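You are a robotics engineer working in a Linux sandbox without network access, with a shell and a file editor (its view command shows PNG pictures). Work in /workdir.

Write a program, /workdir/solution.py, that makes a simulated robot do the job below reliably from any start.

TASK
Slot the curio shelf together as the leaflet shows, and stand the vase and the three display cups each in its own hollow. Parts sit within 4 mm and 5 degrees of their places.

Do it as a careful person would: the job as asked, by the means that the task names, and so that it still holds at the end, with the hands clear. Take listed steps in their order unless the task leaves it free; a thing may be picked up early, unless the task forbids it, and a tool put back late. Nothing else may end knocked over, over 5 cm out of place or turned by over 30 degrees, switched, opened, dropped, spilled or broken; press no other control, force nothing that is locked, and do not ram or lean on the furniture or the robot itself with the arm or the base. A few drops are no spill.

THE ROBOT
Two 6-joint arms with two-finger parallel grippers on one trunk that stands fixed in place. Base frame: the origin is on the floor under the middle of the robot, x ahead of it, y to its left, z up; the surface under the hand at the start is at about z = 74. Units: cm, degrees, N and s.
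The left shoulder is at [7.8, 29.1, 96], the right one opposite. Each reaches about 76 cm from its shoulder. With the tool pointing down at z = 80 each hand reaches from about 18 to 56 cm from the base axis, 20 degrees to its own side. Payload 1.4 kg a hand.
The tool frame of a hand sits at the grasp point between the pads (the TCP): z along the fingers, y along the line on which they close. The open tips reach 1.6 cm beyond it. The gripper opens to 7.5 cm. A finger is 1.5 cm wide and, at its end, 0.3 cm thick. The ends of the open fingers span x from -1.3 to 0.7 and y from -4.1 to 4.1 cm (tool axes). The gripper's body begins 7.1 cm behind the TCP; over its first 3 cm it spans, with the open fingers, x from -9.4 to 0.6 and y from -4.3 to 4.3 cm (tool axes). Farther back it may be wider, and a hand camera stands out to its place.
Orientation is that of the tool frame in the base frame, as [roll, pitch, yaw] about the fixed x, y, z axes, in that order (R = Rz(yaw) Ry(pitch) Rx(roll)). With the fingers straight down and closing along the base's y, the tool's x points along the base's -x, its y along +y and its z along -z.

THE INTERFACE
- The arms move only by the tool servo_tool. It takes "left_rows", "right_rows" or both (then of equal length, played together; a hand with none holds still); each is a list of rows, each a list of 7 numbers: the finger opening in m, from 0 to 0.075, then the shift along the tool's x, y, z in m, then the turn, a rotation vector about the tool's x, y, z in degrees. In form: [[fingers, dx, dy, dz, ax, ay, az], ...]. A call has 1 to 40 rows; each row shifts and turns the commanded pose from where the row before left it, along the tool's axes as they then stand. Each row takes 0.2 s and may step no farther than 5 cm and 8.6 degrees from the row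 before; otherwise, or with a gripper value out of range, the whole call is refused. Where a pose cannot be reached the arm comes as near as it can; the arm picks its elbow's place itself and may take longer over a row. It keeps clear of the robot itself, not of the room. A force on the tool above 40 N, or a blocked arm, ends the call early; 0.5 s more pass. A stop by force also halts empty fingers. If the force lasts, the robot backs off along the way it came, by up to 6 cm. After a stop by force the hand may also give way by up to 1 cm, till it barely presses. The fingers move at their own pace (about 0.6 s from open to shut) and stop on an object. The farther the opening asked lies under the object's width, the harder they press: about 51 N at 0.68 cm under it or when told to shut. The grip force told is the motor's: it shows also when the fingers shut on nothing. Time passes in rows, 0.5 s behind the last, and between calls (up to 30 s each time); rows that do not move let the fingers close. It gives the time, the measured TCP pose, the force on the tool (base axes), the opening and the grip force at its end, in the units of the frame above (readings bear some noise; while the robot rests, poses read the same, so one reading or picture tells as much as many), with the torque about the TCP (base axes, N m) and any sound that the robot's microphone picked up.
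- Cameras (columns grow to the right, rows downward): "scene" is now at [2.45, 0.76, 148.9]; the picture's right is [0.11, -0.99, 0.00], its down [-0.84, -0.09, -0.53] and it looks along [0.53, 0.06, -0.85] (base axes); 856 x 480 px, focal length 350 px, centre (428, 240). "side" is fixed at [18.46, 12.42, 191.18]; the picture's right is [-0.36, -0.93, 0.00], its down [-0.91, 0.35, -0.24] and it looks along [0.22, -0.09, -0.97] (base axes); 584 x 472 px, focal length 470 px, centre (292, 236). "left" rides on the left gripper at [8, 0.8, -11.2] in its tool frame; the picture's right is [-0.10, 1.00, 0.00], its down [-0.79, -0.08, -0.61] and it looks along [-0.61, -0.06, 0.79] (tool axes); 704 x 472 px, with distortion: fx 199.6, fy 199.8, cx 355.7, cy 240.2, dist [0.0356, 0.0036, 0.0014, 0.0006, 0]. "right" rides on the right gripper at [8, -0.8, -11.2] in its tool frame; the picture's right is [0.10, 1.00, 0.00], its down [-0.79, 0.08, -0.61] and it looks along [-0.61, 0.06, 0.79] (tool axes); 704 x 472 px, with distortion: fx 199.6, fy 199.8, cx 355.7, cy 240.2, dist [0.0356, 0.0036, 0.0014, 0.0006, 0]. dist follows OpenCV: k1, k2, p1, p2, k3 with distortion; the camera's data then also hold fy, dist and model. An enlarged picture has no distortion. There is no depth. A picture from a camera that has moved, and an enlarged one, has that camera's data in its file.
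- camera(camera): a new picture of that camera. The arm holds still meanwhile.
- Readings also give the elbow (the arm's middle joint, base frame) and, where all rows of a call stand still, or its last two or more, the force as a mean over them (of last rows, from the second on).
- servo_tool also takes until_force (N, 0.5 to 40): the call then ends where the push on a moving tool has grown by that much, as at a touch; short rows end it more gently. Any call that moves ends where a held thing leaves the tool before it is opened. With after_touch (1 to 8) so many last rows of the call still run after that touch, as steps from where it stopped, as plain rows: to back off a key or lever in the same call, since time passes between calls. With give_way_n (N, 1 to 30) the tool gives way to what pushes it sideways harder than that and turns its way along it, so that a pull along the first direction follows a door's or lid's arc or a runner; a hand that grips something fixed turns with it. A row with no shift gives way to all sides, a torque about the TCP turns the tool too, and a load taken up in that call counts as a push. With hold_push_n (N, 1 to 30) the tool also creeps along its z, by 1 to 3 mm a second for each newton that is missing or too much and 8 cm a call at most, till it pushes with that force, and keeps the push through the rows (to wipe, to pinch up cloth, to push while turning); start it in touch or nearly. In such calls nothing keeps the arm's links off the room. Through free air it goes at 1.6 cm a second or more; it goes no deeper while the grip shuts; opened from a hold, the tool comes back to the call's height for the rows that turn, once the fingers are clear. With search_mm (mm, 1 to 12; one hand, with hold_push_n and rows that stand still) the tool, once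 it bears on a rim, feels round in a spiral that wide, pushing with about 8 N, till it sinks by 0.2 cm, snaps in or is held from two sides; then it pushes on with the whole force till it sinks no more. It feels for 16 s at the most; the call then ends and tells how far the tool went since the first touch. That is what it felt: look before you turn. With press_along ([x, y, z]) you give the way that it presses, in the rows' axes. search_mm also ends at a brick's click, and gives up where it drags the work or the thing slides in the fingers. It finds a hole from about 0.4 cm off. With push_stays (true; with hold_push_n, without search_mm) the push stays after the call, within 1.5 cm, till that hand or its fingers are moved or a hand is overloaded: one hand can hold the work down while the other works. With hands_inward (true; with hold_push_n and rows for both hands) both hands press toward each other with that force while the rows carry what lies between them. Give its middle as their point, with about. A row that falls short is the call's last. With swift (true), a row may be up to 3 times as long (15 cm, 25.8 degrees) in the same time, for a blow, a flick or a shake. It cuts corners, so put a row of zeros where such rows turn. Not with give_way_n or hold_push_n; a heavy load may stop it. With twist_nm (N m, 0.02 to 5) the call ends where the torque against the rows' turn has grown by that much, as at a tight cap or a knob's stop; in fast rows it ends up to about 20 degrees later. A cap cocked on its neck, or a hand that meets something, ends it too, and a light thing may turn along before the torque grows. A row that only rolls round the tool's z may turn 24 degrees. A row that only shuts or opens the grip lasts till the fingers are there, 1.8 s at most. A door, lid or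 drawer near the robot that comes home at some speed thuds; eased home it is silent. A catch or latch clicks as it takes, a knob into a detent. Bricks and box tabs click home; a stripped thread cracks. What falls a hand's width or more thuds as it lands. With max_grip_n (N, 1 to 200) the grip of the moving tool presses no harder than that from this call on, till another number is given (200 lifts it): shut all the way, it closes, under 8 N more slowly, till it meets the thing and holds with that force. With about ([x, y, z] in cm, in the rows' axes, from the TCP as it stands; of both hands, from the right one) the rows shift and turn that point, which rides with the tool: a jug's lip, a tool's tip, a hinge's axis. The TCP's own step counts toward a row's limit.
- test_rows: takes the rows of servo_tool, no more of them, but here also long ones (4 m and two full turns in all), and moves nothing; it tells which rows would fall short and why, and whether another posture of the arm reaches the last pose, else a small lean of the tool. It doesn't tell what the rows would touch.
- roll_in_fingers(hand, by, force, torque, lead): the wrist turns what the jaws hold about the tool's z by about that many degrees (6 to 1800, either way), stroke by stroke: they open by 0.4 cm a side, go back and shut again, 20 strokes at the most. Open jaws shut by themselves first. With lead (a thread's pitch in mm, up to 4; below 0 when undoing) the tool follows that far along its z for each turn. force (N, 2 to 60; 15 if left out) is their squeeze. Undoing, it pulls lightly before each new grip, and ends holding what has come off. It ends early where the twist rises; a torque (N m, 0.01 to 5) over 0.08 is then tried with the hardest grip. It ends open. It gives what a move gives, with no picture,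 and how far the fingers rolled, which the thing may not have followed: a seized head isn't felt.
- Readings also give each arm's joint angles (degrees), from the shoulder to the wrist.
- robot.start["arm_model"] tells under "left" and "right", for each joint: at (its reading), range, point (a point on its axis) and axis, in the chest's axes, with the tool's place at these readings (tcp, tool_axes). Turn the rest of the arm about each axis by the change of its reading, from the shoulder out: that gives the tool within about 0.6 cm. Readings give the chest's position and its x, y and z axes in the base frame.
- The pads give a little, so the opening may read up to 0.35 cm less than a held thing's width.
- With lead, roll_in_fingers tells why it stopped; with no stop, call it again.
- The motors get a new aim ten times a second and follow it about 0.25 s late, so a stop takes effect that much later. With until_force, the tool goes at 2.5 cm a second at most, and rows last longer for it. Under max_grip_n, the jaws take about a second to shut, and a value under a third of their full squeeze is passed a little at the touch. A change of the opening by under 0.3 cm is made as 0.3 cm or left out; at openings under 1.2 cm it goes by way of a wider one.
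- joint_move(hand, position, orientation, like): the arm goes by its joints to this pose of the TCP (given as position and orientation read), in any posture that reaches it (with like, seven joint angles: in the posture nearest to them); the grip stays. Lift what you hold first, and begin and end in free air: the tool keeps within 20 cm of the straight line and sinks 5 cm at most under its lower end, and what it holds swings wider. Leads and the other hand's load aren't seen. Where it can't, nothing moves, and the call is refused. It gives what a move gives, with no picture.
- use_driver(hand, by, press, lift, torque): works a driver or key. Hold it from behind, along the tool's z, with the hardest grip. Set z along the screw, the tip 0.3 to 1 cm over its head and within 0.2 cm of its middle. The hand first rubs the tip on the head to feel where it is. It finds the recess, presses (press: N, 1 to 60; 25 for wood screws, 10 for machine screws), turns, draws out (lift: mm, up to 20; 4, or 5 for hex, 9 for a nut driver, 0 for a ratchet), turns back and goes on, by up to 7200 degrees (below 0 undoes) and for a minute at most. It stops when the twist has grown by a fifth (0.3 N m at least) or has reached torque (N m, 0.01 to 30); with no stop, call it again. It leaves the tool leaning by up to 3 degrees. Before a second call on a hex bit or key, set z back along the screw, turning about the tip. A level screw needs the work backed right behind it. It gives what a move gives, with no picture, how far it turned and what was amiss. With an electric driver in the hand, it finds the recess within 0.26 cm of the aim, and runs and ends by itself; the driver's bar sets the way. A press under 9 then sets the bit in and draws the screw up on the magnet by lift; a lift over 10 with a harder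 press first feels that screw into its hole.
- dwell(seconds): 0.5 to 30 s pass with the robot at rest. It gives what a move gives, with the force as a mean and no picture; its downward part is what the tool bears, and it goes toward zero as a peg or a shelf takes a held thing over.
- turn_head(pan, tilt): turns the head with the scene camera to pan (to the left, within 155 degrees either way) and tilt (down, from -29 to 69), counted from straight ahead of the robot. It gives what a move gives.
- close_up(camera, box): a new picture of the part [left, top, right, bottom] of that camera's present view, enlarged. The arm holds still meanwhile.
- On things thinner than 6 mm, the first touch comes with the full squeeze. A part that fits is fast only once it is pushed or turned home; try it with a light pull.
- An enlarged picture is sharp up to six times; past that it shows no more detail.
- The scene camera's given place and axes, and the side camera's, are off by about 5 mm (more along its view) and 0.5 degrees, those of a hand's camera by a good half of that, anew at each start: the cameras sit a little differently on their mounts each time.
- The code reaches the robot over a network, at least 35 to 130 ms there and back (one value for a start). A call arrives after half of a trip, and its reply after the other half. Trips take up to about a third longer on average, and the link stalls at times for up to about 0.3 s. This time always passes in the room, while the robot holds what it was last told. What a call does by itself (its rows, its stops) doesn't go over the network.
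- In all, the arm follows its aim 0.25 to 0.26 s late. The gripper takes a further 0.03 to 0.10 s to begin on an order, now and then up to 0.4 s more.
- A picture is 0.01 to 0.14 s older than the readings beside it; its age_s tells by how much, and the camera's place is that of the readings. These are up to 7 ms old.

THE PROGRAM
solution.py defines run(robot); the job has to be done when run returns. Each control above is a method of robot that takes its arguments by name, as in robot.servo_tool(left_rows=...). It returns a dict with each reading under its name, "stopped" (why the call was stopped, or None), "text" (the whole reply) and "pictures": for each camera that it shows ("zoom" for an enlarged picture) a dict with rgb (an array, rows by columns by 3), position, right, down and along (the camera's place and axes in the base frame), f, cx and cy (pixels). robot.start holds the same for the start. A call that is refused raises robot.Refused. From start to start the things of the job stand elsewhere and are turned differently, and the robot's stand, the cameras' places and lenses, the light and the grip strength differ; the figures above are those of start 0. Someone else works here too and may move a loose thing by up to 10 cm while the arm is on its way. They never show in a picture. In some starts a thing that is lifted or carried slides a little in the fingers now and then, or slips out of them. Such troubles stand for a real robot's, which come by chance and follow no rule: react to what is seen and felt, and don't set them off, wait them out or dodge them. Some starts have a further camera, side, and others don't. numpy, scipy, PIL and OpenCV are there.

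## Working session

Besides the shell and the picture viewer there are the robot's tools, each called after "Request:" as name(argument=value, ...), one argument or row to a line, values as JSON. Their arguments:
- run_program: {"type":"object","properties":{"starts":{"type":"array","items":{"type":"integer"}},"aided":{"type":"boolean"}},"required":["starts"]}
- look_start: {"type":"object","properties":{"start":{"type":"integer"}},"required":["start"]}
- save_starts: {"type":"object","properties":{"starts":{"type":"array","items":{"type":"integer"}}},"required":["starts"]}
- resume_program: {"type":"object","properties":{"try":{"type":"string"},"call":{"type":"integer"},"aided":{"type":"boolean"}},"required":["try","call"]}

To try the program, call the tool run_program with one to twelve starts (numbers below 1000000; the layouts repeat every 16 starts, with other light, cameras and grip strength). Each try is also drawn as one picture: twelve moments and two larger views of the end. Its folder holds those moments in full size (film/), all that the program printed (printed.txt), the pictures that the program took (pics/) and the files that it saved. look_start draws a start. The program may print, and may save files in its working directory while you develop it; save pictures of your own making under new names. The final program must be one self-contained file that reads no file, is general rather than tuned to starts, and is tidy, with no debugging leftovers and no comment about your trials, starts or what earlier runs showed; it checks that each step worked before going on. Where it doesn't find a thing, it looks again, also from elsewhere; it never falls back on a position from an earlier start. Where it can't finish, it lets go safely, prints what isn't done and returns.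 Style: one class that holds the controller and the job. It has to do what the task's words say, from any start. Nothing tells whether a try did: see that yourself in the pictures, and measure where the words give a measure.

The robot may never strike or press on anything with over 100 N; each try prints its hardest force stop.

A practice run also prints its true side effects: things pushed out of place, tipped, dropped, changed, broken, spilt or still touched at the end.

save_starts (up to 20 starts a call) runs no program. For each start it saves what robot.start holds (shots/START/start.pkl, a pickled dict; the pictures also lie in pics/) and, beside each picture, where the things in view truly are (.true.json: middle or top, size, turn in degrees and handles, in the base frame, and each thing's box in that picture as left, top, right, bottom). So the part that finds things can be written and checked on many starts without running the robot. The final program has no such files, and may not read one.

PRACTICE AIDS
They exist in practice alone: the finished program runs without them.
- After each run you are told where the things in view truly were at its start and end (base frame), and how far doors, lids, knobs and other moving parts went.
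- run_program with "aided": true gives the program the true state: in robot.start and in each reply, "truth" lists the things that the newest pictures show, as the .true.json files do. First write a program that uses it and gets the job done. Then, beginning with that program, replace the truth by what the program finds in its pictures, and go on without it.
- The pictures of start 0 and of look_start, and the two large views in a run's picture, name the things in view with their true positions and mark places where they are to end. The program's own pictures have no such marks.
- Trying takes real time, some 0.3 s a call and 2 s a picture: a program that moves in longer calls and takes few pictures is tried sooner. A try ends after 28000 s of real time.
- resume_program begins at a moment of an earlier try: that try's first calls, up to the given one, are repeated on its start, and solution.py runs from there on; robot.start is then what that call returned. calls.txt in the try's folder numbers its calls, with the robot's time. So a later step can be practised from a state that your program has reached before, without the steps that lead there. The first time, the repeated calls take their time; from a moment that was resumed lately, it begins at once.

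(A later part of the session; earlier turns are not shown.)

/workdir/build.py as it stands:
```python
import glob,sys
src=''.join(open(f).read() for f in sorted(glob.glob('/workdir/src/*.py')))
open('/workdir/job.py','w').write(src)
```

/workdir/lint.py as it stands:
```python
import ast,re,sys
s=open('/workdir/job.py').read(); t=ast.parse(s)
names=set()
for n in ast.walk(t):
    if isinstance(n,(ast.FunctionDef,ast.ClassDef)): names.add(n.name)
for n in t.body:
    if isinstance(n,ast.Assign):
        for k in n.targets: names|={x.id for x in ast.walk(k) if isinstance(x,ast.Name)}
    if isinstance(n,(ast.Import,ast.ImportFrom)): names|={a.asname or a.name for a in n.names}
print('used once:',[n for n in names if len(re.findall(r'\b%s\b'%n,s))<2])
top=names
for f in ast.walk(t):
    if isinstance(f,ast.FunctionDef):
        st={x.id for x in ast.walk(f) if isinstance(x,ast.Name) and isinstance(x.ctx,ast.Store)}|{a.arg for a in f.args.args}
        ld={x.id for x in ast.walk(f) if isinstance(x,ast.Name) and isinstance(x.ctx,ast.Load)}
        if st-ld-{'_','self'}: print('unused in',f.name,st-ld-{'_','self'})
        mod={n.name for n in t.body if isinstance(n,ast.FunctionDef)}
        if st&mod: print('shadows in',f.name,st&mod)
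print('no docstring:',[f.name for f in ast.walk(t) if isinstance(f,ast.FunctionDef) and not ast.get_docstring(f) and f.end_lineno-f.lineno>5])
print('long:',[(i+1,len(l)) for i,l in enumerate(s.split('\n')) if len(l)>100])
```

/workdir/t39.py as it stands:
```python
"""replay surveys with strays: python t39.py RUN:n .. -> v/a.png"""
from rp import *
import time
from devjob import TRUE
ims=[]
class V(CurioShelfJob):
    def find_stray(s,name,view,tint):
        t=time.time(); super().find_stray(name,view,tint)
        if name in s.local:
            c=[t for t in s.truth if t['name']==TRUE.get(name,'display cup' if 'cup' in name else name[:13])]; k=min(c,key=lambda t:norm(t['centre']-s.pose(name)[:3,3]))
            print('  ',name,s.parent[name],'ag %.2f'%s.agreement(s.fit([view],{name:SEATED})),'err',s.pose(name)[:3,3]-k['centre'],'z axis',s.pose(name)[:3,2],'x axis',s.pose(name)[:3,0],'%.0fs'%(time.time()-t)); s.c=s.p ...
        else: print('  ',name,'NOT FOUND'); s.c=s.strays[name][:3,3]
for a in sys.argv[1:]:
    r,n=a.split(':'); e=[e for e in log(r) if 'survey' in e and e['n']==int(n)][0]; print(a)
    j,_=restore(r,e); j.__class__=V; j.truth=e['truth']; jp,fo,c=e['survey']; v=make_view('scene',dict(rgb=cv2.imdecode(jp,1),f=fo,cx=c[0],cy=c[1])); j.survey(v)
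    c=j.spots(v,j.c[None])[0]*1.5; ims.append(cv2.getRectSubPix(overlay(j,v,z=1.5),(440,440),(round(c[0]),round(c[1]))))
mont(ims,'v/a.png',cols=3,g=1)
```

```bash
cd /workdir && cat cfg.py && ls
```

```text
DROP=1.0; KINDS='tall,vase'; STEPS_MAX=99; HEIGHT=(1.5,3.6)
__pycache__
base_dry.txt
base_seq.txt
base_t39.txt
build.py
cfg.py
dbg.py
dev.py
dev_solution.py
devjob.py
dry.py
e1.py
e2.py
ed1.py
ed10.py
ed11.py
ed12.py
ed13.py
ed14.py
ed15.py
ed2.py
ed3.py
ed4.py
ed5.py
ed6.py
ed7.py
ed8.py
ed9.py
ev.py
ev2.py
exp1.py
exp2.py
exp_solution.py
ins.py
job.py
kin.py
lib0.py
lint.py
mont.py
pics
plan_view.py
reach.py
resume.py
rp.py
runs
seq.py
shots
sl.py
solution.py
solution_v1.py
src
src_v1
src_v2
src_v3
src_v4
src_v5
src_v6
src_v7
start0
sub.py
sweep.npy
t1.py
t10.py
t11.py
t12.py
t13.py
t14.py
t15.py
t16.py
t17.py
t18.py
t19.py
t2.py
t20.py
t21.py
t22.py
t23.py
t24.py
t25.py
t26.py
t27.py
t28.py
t29.py
t3.py
t30.py
t31.py
t32.py
t33.py
t34.py
t35.py
t36.py
t37.py
t38.py
t39.py
t4.py
t40.py
t41.py
t5.py
t6.py
t7.py
t8.py
t9.py
tc.py
tk.py
tl.py
tl2.py
tr.py
ts.py
v
vis.py
```

```bash
cd /workdir && python build.py && python lint.py; wc -l job.py; OMP_NUM_THREADS=1 timeout 280 python dry.py -v 1 4 9 11 12 14 | sed 's/cpu [0-9]*s//' | diff - base_dry.txt | head -30
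```

```text
used once: ['__init__']
no docstring: ['__init__', 'cost']
long: []
2100 job.py
```

```bash
cd /workdir && echo "DROP=0.0; KINDS=''; STEPS_MAX=99; HEIGHT=(1.5,3.3)" > cfg.py; (timeout 500 python seq.py 022_start52 | diff - base_seq.txt | head) ; (timeout 500 python t39.py 030_start100:105 026_start98:126 026_start98:250 | sed 's/ [0-9]*s$//' | diff - base_t39.txt | head); echo done
```

```text
done
```

```bash
cd /workdir && sed -n 1,520p job.py
```

```text
"""Slots the curio shelf together and stands the vase and the cups in their hollows.

The program keeps a model of the parts, the hands and the cameras, and fits its edges to the
pictures. For each step of the leaflet it plans a grip, with a hand-over if need be, brings the
part over its place under the cameras, lowers it and looks whether it sits there. After a
setback it draws back, surveys the table anew and goes on from what it sees.

Lengths are in cm and joint angles in degrees. A pose is a 4 x 4 matrix; a twist is a
shift followed by a rotation vector in radians. Most helpers also take stacks of them.
"""
from contextlib import suppress
from functools import partial
from itertools import pairwise, product
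from types import SimpleNamespace

import cv2
import numpy as np
from numpy.linalg import inv, norm
from scipy.linalg import block_diag
from scipy.optimize import nnls
from scipy.spatial import ConvexHull
from scipy.spatial.transform import Rotation

# ---------------------------------------------------------------------------- geometry

X, Y, Z = np.eye(3)
SAME = np.eye(4)
NO_POINTS = np.empty((0, 3))
DEGREE = np.pi / 180
TABLE = 74.0


def unit(v):
    return v / np.maximum(norm(v, axis=-1, keepdims=True), 1e-12)


def dot(a, b):
    return (a * b).sum(-1)


def twist(v):
    """The pose that a twist leads to."""
    v = np.array(v, float)
    pose = np.tile(SAME, v.shape[:-1] + (1, 1))
    turns = Rotation.from_rotvec(v[..., 3:].reshape(-1, 3)).as_matrix()
    pose[..., :3, :3] = turns.reshape(v.shape[:-1] + (3, 3))
    pose[..., :3, 3] = v[..., :3]
    return pose


def untwist(pose):
    turns = Rotation.from_matrix(pose[..., :3, :3].reshape(-1, 3, 3)).as_rotvec()
    return np.concatenate([pose[..., :3, 3], turns.reshape(pose.shape[:-2] + (3,))], -1)


def nudged(pose, v):
    """The pose after a twist about its own origin, along the axes in which it is given."""
    moved = twist(v + np.zeros(pose.shape[:-2] + (6,)))
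    moved[..., :3, :3] = moved[..., :3, :3] @ pose[..., :3, :3]
    moved[..., :3, 3] += pose[..., :3, 3]
    return moved


def offset(start, end):
    """The twist that nudges one pose to another."""
    step = end @ inv(start)
    step[..., :3, 3] = end[..., :3, 3] - start[..., :3, 3]
    return untwist(step)


def shift(x=0.0, y=0.0, z=0.0):
    return twist(np.stack(np.broadcast_arrays(x, y, z, 0, 0, 0), -1))


def turn(axis, degrees):
    return twist(np.multiply.outer(np.radians(degrees), np.r_[0, 0, 0, axis]))


def frame(axes, origin):
    """The pose with these columns, made exactly orthogonal."""
    u, _, v = np.linalg.svd(axes)
    return np.vstack([np.c_[u @ v, origin], SAME[3]])


def rotate(pose, vectors):
    return vectors @ np.swapaxes(pose[..., :3, :3], -1, -2)


def carry(pose, points):
    return rotate(pose, points) + pose[..., None, :3, 3]


def heading(pose):
    return np.degrees(np.arctan2(pose[..., 1, 0], pose[..., 0, 0]))


def lean(pose):
    return np.degrees(np.arccos(np.clip(pose[..., 2, 2], -1, 1)))


def spread(shifts, degrees):
    """The covariance of a twist with these standard deviations."""
    return np.diag(np.r_[np.ones(3) * shifts, np.ones(3) * degrees * DEGREE] ** 2 + 1e-10)


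def stretched(way):
    """The covariance of a shift along a line, with this vector as its standard deviation."""
    return block_diag(np.outer(way, way), np.zeros((3, 3)))


def levered(covariance, lever):
    """The covariance of the same twists, told about a point this far from their centre."""
    change = np.eye(6)
    change[:3, 3:] = np.cross(np.eye(3), lever).T
    return change @ covariance @ change.T


# ---------------------------------------------------------------------------- the arms

SIDES = {"left": 1, "right": -1}
OTHER = {"left": "right", "right": "left"}
# Joint by joint, from the shoulder out; the third of the seven readings is always zero.
LOWEST = np.array([-148, -88, 2, -88, 2, -118.0])
HIGHEST = np.array([173, 118, 175, 88, 178, 118.0])
COMMAND_RANGE = LOWEST + [1, 1, 15, 1, 1, 1], HIGHEST - 1
PARKED = np.array([0, -10, 75, 50, 90, 0.0])
UPPER_ARM, FOREARM, ELBOW_BEND = 26.4, 25.22, 13.76
LEAST_BEND = 9
WRIST_LINK = 7.4
WRIST_TO_TOOL = np.array([4.32, 0, 16.68])
HAND_CENTRE = np.array([-4, 0, -12.0])
# By how many degrees a joint trails its command, its N cm for each degree that it gives, and
# the turn after which it trails steadily.
FRICTION = np.array([0.35, 0.9, 1.15, 0.75, 0.7, 0.7])
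STIFFNESS = np.array([140, 140, 140, 17.5, 17.5, 17.5])
RUN_UP = np.array([1.0, 1.0, 2.0, 2.0, 2.0, 2.0])
# How reluctant each joint is to take part in a small motion.
CALM_ELBOW = np.array([0, 0, 0.15, 0, 0, 0])
STILL_ELBOW = np.array([0, 1e6, 1e6, 0, 0, 0])


def joint_axes(sign):
    return np.array([-sign * Z, Y, Y, Y, -sign * X, -sign * Z])


def arm_frames(sign, joints):
    """The frames behind the six joints, then the tool's, in the chest's frame."""
    links = [shift(6, 30 * sign), shift(2), shift(z=UPPER_ARM),
             turn(Y, -ELBOW_BEND) @ shift(z=FOREARM) @ turn(Y, ELBOW_BEND),
             shift(z=WRIST_LINK) @ turn(X, 90 * sign), SAME]
    frames = [SAME]
    for k, axis in enumerate(joint_axes(sign)):
        frames.append(frames[-1] @ links[k] @ turn(axis, joints[..., k]))
    return np.stack(frames[1:] + [frames[-1] @ shift(*WRIST_TO_TOOL)], -3)


def arm_joints(sign, tool, least_bend):
    """The joint angles for a tool pose in the chest's frame, and the reach left over."""
    x, z = tool[..., :3, 0], tool[..., :3, 2]
    wrist = tool[..., :3, 3] - tool[..., :3, :3] @ WRIST_TO_TOOL - [6, 30 * sign, 0]
    outward = unit(wrist * [1, 1, 0])
    across = np.cross(Z, outward)
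    pitch = np.arctan2(dot(z, outward), z[..., 2]) % (2 * np.pi)
    link = np.sin(pitch)[..., None] * outward + np.cos(pitch)[..., None] * Z
    unrolled = np.cross(across, link)
    out = dot(wrist, outward) - 2 - WRIST_LINK * np.sin(pitch)
    up = wrist[..., 2] - WRIST_LINK * np.cos(pitch)
    span = np.hypot(out, up)
    bend = np.arccos(np.clip((span ** 2 - UPPER_ARM ** 2 - FOREARM ** 2)
                             / (2 * UPPER_ARM * FOREARM), -1, np.cos(least_bend * DEGREE)))
    shoulder = np.arctan2(out, up) - np.arctan2(FOREARM * np.sin(bend),
                                                UPPER_ARM + FOREARM * np.cos(bend))
    elbow = bend + ELBOW_BEND * DEGREE
    joints = [-sign * np.arctan2(outward[..., 1], outward[..., 0]), shoulder, elbow,
              pitch - shoulder - elbow, np.arccos(np.clip(-sign * dot(z, across), -1, 1)),
              -sign * np.arctan2(dot(np.cross(unrolled, x), z), dot(unrolled, x))]
    return np.degrees(np.stack(joints, -1)), UPPER_ARM + FOREARM - span


def jacobian(sign, frames, point):
    """The twist of a point on the hand for one degree of each joint, one row a joint."""
    axes = np.einsum("...kij,kj->...ki", frames[..., :6, :3, :3], joint_axes(sign))
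    levers = point[..., None, :] - frames[..., :6, :3, 3]
    return np.concatenate([np.cross(axes, levers), axes], -1) * DEGREE


def paced(sign, corners, speed):
    """Joint angles, one set a row, that ease along a line with these corners."""
    dense = np.vstack([np.linspace(a, b, 8, endpoint=False) for a, b in pairwise(corners)]
                      + [corners[-1]])
    tools = arm_frames(sign, dense)[:, -1]
    steps = offset(tools[:-1], tools[1:])
    effort = np.max([norm(steps[:, :3], axis=1), norm(steps[:, 3:], axis=1) / (1.9 * DEGREE),
                     np.abs(np.diff(dense, axis=0)).max(1) / 2.5], 0)
    effort = np.r_[0, np.cumsum(effort + 1e-9)]
    rows = np.arange(1, int(effort[-1] / speed) + 5)
    pace = np.minimum(np.minimum(rows / 2, rows[::-1] / 4), 1)
    return np.stack([np.interp(np.cumsum(pace) / pace.sum() * effort[-1], effort, angles)
                     for angles in dense.T], 1)


# ---------------------------------------------------------------------------- the kit

EDGE_STEP = 0.1
TENON = 1.4
THICKNESS = 1.2
ROUNDING = np.array([0.02, 0.05, 0.07])
HOLLOW_DEPTH = 0.3
HALF_TURN = turn(Z, 180)

# Mean and spread of redness, blueness and lightness, as logarithms against the table top.
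COLOURS = {
    "table": ((0, 0, 0), (0.05, 0.04, 0.45)),
    "dark wood": ((0.22, -0.13, -1.1), (0.1, 0.1, 0.4)),
    "red wood": ((0.47, -0.4, -0.8), (0.13, 0.16, 0.5)),
    "pale wood": ((0.04, -0.25, -0.15), (0.08, 0.12, 0.5)),
    "white": ((-0.03, 0.1, 0.2), (0.05, 0.05, 0.25)),
    "blue": ((-0.25, 0.55, -0.9), (0.2, 0.3, 0.7)),
    "yellow": ((0.22, -0.9, -0.65), (0.13, 0.35, 0.7)),
    "red": ((0.9, -0.4, -1.1), (0.3, 0.3, 0.7)),
}


def solid(corners):
    """A convex solid: its planes, and a ball around it."""
    corners = np.asarray(corners, float)
    centre = corners.mean(0)
    planes = np.unique(ConvexHull(corners).equations.round(5), axis=0)
    return planes, centre, norm(corners - centre, axis=1).max()


def block(low, high):
    return solid(list(product(*zip(low, high))))


def placed(pose, solids):
    back = inv(pose)
    return [(planes @ back, carry(pose, centre)[0], radius) for planes, centre, radius in solids]


def padded(solids, by):
    return [(planes - [0, 0, 0, by], centre, radius + 2 * by) for planes, centre, radius in solids]


def clearance(points, solids, enough=np.inf):
    """The distance of each point to the nearest solid, told up to `enough`."""
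    flat = points.reshape(-1, 3)
    gap = np.full(len(flat), float(enough))
    for planes, centre, radius in solids:
        near = np.flatnonzero(dot(flat - centre, flat - centre) < (radius + enough) ** 2)
        outside = (planes[:, :3] @ flat[near].T + planes[:, 3:]).max(0)
        gap[near] = np.minimum(gap[near], outside)
    return gap.reshape(points.shape[:-1])


def hidden(eye, points, solids):
    """Which of the points lie clearly behind a solid, seen from the eye."""
    rays = unit(points - eye)
    points = points - 0.3 * rays
    behind = np.zeros(len(points), bool)
    for planes, centre, radius in solids:
        tangent = np.sqrt(max(dot(centre - eye, centre - eye) - radius ** 2, 0)) or -np.inf
        near = np.flatnonzero(rays @ (centre - eye) > tangent)
        start = planes[:, :3] @ eye + planes[:, 3] + 0.03
        change = (points[near] - eye) @ planes[:, :3].T + 1e-9
        crossing = -start / change
        enters = np.where(change < 0, crossing, 0).max(1, initial=0)
        behind[near] |= enters < np.where(change > 0, crossing, 1).min(1, initial=1)
    return behind


def edge(start, end, faces, widths=(9, 9)):
    """Samples of an edge: point, direction, the two faces' normals and their widths.

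    The direction's length is the sample's weight; the few of a short edge count for more."""
    start, end = np.array(start, float), np.array(end, float)
    way, length = unit(end - start), norm(end - start)
    along = np.arange(0.12, length - 0.1, EDGE_STEP)[:, None]
    weight = np.clip(np.sqrt(3 / length), 0.5, 2)
    common = np.concatenate([weight * way, *faces, widths])
    return np.c_[start + along * way, np.tile(common, (len(along), 1))]


def ring(centre, radius, normal):
    """Samples of a round edge on a flat face."""
    angle = np.arange(0, 2 * np.pi, EDGE_STEP / radius)[:, None]
    spokes = np.cos(angle) * Y + np.sin(angle) * np.cross(normal, Y)
    return np.c_[centre + radius * spokes, np.cross(normal, spokes),
                 np.tile(np.r_[normal, normal, 9, 9], (len(angle), 1))]


def border(corners, normal):
    """The edges between these corners on a flat face."""
    return [edge(a, b, (normal, normal)) for a, b in zip(corners, np.roll(corners, 1, 0))]


def slab(size, colour, slots=(), hollow=None, legs=0):
    """A board or block, with slots at these places along it and a hollow (place, radius).

    Like every shape it has its half sizes, its edges, the convex solids that fill it, points
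    inside and outside its colour, and a cloud of points that spans it."""
    half, axes, edges = np.array(size) / 2, np.eye(3), []
    body = half - legs / 2 * Z
    for k, s, t in product(range(3), (-1, 1), (-1, 1)):
        i, j = (k + 1) % 3, (k + 2) % 3
        middle, reach = half - body + body * (s * axes[i] + t * axes[j]), body * axes[k]
        edges.append(edge(middle - reach, middle + reach, (s * axes[i], t * axes[j]),
                          (size[j], size[i])))
    mouth = np.array([[-1, -1, 0], [1, -1, 0], [1, 1, 0], [-1, 1, 0]]) * [0.65, 1.65, 0]
    for x, side in product(slots, (1,) if legs else (1, -1)):
        edges += border(mouth + [x, 0, side * half[2]], side * Z)
    if hollow:
        edges.append(ring(np.array([hollow[0], 0, half[2]]), hollow[1], Z))
    rim = [(x, y, 1) for x in np.linspace(-1, 1, 6) for y in (-1, 1)] + [(-1, 0, 1), (1, 0, 1)]
    return SimpleNamespace(
        half=half, colour=colour, hollow=hollow,
        edges=np.vstack(edges), solids=[block(-half, half)],
        inside=np.vstack([rim * (half - [0.7, 0.7, 0.3]), rim * half * [0.8, 0.65, 0.7]]),
        outside=rim * (half + [1.3, 1.3, -0.3]),
        cloud=np.vstack([rim * half, rim * half * [1, 1, -1]]))


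def upright(body, holes):
    """A plate with rounded edges and a chamfered tenon at each end."""
    shoulder, edges, solids = body / 2, [], [block((-0.6, -2.9, -body / 2), (0.6, 2.9, body / 2))]
    neck, tip = shoulder + TENON - 0.3, shoulder + TENON
    face, side, end = np.array([0.6, 2.9, shoulder]) - ROUNDING
    for s in (-1, 1):
        edges += [ring(np.array([0.6 * s, 0, z]), 1.1, s * X) for z in holes]
        edges += [edge((face * s, side * t, -end), (face * s, side * t, end),
                       (s * X, t * Y), (5.8, 1.2)) for t in (-1, 1)]
    for s, up in product((-1, 1), (-1, 1)):
        z0, z1, z2 = up * end, up * neck, up * tip
        bevel_x, bevel_y = unit(1.2 * s * X + up * Z), unit(1.2 * s * Y + up * Z)
        edges += [
            edge((-face, side * s, z0), (face, side * s, z0), (s * Y, up * Z), (body, 1.3)),
            edge((0.35 * s, -1.35, z2), (0.35 * s, 1.35, z2), (bevel_x, up * Z), (0.2, 0.2)),
            edge((-0.35, 1.35 * s, z2), (0.35, 1.35 * s, z2), (bevel_y, up * Z), (0.2, 0.2)),
            edge((0.6 * s, -1.6, z1), (0.6 * s, 1.6, z1), (bevel_x, s * X), (0.2, 0.2))]
        for t in (-1, 1):
            x, faces = face * t, (t * X, s * Y)
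            edges += [edge((x, 1.6 * s, z0), (x, side * s, z0), (t * X, up * Z), (body, 1.2)),
                      edge((x, 1.6 * s, z0), (x, 1.6 * s, z1), faces, (3.2, 1.2)),
                      edge((x, 1.6 * s, z1), (0.35 * t, 1.35 * s, z2),
                           (unit(1.2 * t * X + up * Z), bevel_y), (0.2, 0.2))]
    corners = np.array(list(product((-1, 1), repeat=3)))
    solids.append(solid(np.vstack([corners * [0.6, 1.6, neck], corners * [0.35, 1.35, tip]])))
    rim = [(0, y, z) for z in np.linspace(-1, 1, 4) for y in (-1, 1)]
    half = np.array([0.6, 2.9, tip])
    return SimpleNamespace(
        half=half, colour="red wood", edges=np.vstack(edges), solids=solids,
        inside=np.vstack([rim * np.array([0, 2.2, shoulder - 0.6]), [Z * neck, -Z * neck]]),
        outside=rim * (half + 1.3),
        cloud=np.vstack([corners * [0.6, 2.9, shoulder], corners * [0.4, 1.4, tip],
                         rim * half * 0.6]))


def vessel(profile, colour, waist=None):
    """A round thing from its (radius, height) profile; convex above and below the waist."""
    profile = np.array(profile, float) - [0, np.max(profile, 0)[1] / 2]
    arc = np.r_[0, np.cumsum(norm(np.diff(profile, axis=0), axis=1))]
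    fine = np.stack([np.interp(np.arange(0, arc[-1], 0.04), arc, p) for p in profile.T], 1)
    slope = unit(np.gradient(cv2.GaussianBlur(fine, (1, 7), 0, borderType=cv2.BORDER_REPLICATE),
                             axis=0))

    def spun(section, count):
        turns = turn(Z, np.linspace(0, 360, count + 1))
        return rotate(turns, np.insert(section, 1, 0, axis=1))

    pieces = [profile[1:-1]] if waist is None else [profile[1:waist + 1], profile[waist:-1]]
    radius, top = profile.max(0)
    return SimpleNamespace(
        half=np.array([radius, radius, top]), colour=colour, edges=None,
        surface=np.concatenate([spun(fine, 90), spun(slope[:, ::-1] * [1, -1], 90)], -1),
        solids=[solid(spun(np.r_[p[:-1:2], p[-1:]], 10).reshape(-1, 3)) for p in pieces],
        inside=spun(profile[2:-1:2] * [0.55, 0.9], 4)[1:].reshape(-1, 3),
        outside=spun(np.array([[radius + 1.6, 0]]), 8)[1:].reshape(-1, 3),
        cloud=spun(profile[1:-1:2], 8)[1:].reshape(-1, 3))


def leaflet():
    """The folded card that stands behind the plinth."""
    half = np.array([21.1, 9.65, 13.05])
    face = np.array([[-1, -1, -1], [1, -1, -1], [1, 0.58, 1], [-1, 0.58, 1]]) * half
    rim = np.vstack([np.linspace(a, b, 6) for a, b in zip(face, np.roll(face, 1, 0))])
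    middle = face.mean(0)
    return SimpleNamespace(
        half=half, colour="white", edges=np.vstack(border(face, unit(Z - 1.7 * Y))),
        solids=[solid(np.vstack([face, face[:2] * [1, -1, 1]]))], cloud=rim,
        inside=middle + (rim - middle) * 0.96, outside=middle + (rim - middle) * 1.06)


CUP = [(1.1, 0), (1.34, 0), (1.36, 0.21), (1.6, 0.32), (1.96, 0.61), (2.22, 1.04), (2.34, 1.6),
       (2.4, 2.3), (2.52, 2.62), (2.56, 2.78), (2.46, 2.88), (2.33, 2.92), (2.18, 2.85),
       (2.08, 2.63)]
VASE = [(1.3, 0), (1.65, 0), (1.75, 0.4), (2.07, 1.71), (2.41, 3.1), (2.48, 4.7), (2.2, 5.7),
        (1.05, 7.3), (1.02, 8.2), (1.03, 9.0), (1.33, 9.46), (1.26, 9.6), (1.0, 9.6)]
POSTS = [f"short upright {k}" for k in range(1, 6)]
UPRIGHTS = POSTS + ["tall upright"]
BOARDS = ["long board", "medium board", "short board"]
VESSELS = ["blue cup", "yellow cup", "red cup", "vase"]
ONE_WAY = ["plinth", "long board", "medium board"]
SHAPES = {
    "leaflet": leaflet(),
    "plinth": slab((33, 11, 2.6), "dark wood", (-13.5, 0.5, 13.5), (7, 2), legs=0.6),
    "rack": slab((18, 17, 2), "pale wood"),
    "long board": slab((23, 5.8, 1.2), "red wood", (-9.5, -5.2, 4.8, 9.5), (-0.2, 1.75)),
    "medium board": slab((18, 5.8, 1.2), "red wood", (-7, 1, 7), (-3.3, 1.75)),
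    "short board": slab((15, 5.8, 1.2), "red wood", (-5, 5), (0, 1.75)),
    "tall upright": upright(13.2, (-3.3, 3.3)),
    **dict.fromkeys(POSTS, upright(6, (0,))),
    **{f"{colour} cup": vessel(CUP, colour) for colour in ("blue", "yellow", "red")},
    "vase": vessel(VASE, "white", waist=7),
}

# The leaflet's steps: the part, where its underside's middle goes in the plinth's frame,
# and the steps on which it rests.
STEPS = [
    ("short upright", -13.5, -0.1, ()), ("short upright", 0.5, -0.1, ()),
    ("tall upright", 13.5, -0.1, ()),
    ("medium board", -6.5, 7.3, (0, 1)),
    ("blue cup", -9.8, 8.5 - HOLLOW_DEPTH, (3,)), ("vase", 7, 0.9, ()),
    ("short upright", -5.5, 7.1, (3,)),
    ("long board", 4, 14.5, (2, 6)),
    ("yellow cup", 3.8, 15.7 - HOLLOW_DEPTH, (7,)),
    ("short upright", -1.2, 14.3, (7,)), ("short upright", 8.8, 14.3, (7,)),
    ("short board", 3.8, 21.7, (9, 10)),
    ("red cup", 3.8, 22.9 - HOLLOW_DEPTH, (11,)),
]


def parts_for(step):
    return POSTS if STEPS[step][0] == "short upright" else [STEPS[step][0]]


def seat(step):
    """The pose of a step's part in the plinth's frame."""
    return shift(STEPS[step][1], 0, STEPS[step][2] + SHAPES[parts_for(step)[0]].half[2])


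def rack_seats(name):
    """The poses in which an upright can stand in the rack, in the rack's frame."""
    x, y = np.transpose(list(product((-6, 0, 6), (-4.8, 4.8))))
    return shift(x, y, 1 - TENON + SHAPES[name].half[2])


def feet(name):
    """The points of a part that have to meet their slots, tenons or hollow."""
    length, _, half = SHAPES[name].half
    aside = X * (length - 2) if name in BOARDS else Y * 1.6 * (name in UPRIGHTS)
    return np.array([aside, -aside]) - half * Z


def rests(name):
    """The ways in which a part can rest on the table: its pose there and the yaws to try."""
    half = SHAPES[name].half
    standing, lying = shift(z=half[2]), shift(z=half[0]) @ turn(Y, 90)
    if name == "leaflet":
        return [(standing, range(-124, -54, 2))]
    if name == "vase":
        return [(standing, [0]), (lying, range(0, 360, 15))]
    if name in VESSELS:
        return [(standing, [0])]
    return [(lying if name in UPRIGHTS else standing, range(0, 180, 5))]


def safe_rests(name):
    """The poses in which a part can be set down on the table, the steadiest first."""
    rest = rests(name)[0][0]
    if name in VESSELS:
        return [rest]
    on_edge = shift(z=SHAPES[name].half[1]) @ turn(X, [90, -90])
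    return [rest, rest @ (HALF_TURN if name in UPRIGHTS else turn(X, 180)), *on_edge]


def symmetries(name):
    """The turns that leave a part looking the same."""
    if name in VESSELS:
        return turn(Z, np.arange(0, 360, 20))
    if name in UPRIGHTS:
        return np.array([SAME, HALF_TURN, turn(X, 180), turn(Y, 180)])
    return np.array([SAME] if name in ONE_WAY else [SAME, HALF_TURN])


# ---------------------------------------------------------------------------- the hands

WIDE_OPEN = 7.5
FINGERTIP = 1.6
# The hand in the tool's frame: one finger with its pad at y = 0, the body and the camera.
FINGER = np.array([(-0.9, 0, 1.6), (0.7, 0, 1.6), (-0.9, 0.3, 1.6), (0.7, 0.3, 1.6),
                   (-10.2, 0, -5.6), (0.9, 0, -5.6), (-10.2, 2.3, -5.6), (0.9, 2.3, -5.6),
                   (-9.4, 0, -7.1), (0.6, 2.3, -7.1), (0.6, 0, -7.1), (-9.4, 2.3, -7.1)])
FINGER_SOLIDS = {side: [solid(FINGER * [1, side, 1])] for side in (-1, 1)}
HAND_SOLIDS = [block((-9.4, -4.3, -10.1), (0.6, 4.3, -7.1)),
               block((-7.6, -3.3, -19), (-1, 3.3, -10))]
CAMERA_SOLIDS = [block((7.3, -2, -13.8), (10.3, 2, -10.8)),
                 block((-1, -1.3, -13.5), (8, 1.3, -11.5))]
# The arm's links and the chest, each in its own frame, and the space that the hands leave free.
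LINK_SOLIDS = [block((-3.5, -3.5, -3), (3.5, 3.5, UPPER_ARM + 3))]
WRIST_SOLIDS = [block((-10, -3.3, 4), (3, 3.3, 10.6))]
CHEST_SOLIDS = [block((-15, -41, -10), (15.8, 41, -6.3))]
BODY_SPACE = [block((-15, -42, -11), (17.3, 42, -5.5)), block((-8, -4, -7), (4, 4, 60))]

# Balls that fill the hand: their centres, the side to which each opens, and their radii.
FINGER_BALLS = [(-0.7, 1.45, 0.15), (0.5, 1.45, 0.15), (-2, 0, 0.35), (0.4, 0, 0.35),
                (-4, -2.3, 0.65), (-1.8, -2.3, 0.65), (0.2, -2.3, 0.65), (-6.6, -4, 0.9),
                (-0.1, -4, 0.9)] + [(x, -5.9, 1.15) for x in (-9, -6, -3, -0.3)]
BALL_CENTRES, BALL_SIDES, BALL_RADII = np.hsplit(np.array(
    [(x, side * r, z, side, r) for x, z, r in FINGER_BALLS for side in (-1, 1)]
    + [(x, y, -8.6, 0, 1.7) for x in (-7.8, -4.4, -1) for y in (-2.7, 0, 2.7)]
    + [(-4.3, 0, -13, 0, 3.5), (1, 0, -12.5, 0, 1.3), (4.5, 0, -12.5, 0, 1.3),
       (8.8, -0.7, -12.3, 0, 1.5), (8.8, 0.7, -12.3, 0, 1.5)]), [3, 4])
WRIST_BALLS = np.array([(0, 0, WRIST_LINK), (-6.5, 0, WRIST_LINK)])
# The same with the seven balls of the forearm and wrist, and the room that each should have.
ARM_RADII = np.r_[BALL_RADII[:, 0], np.full(7, 4.3)]
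ARM_MARGINS = np.r_[0.5 + 0.13 * norm(BALL_CENTRES - FINGERTIP * Z, axis=1), np.full(7, 3.5)]


def hand_balls(opening):
    return BALL_CENTRES + np.multiply.outer(opening, BALL_SIDES * Y / 2)
```

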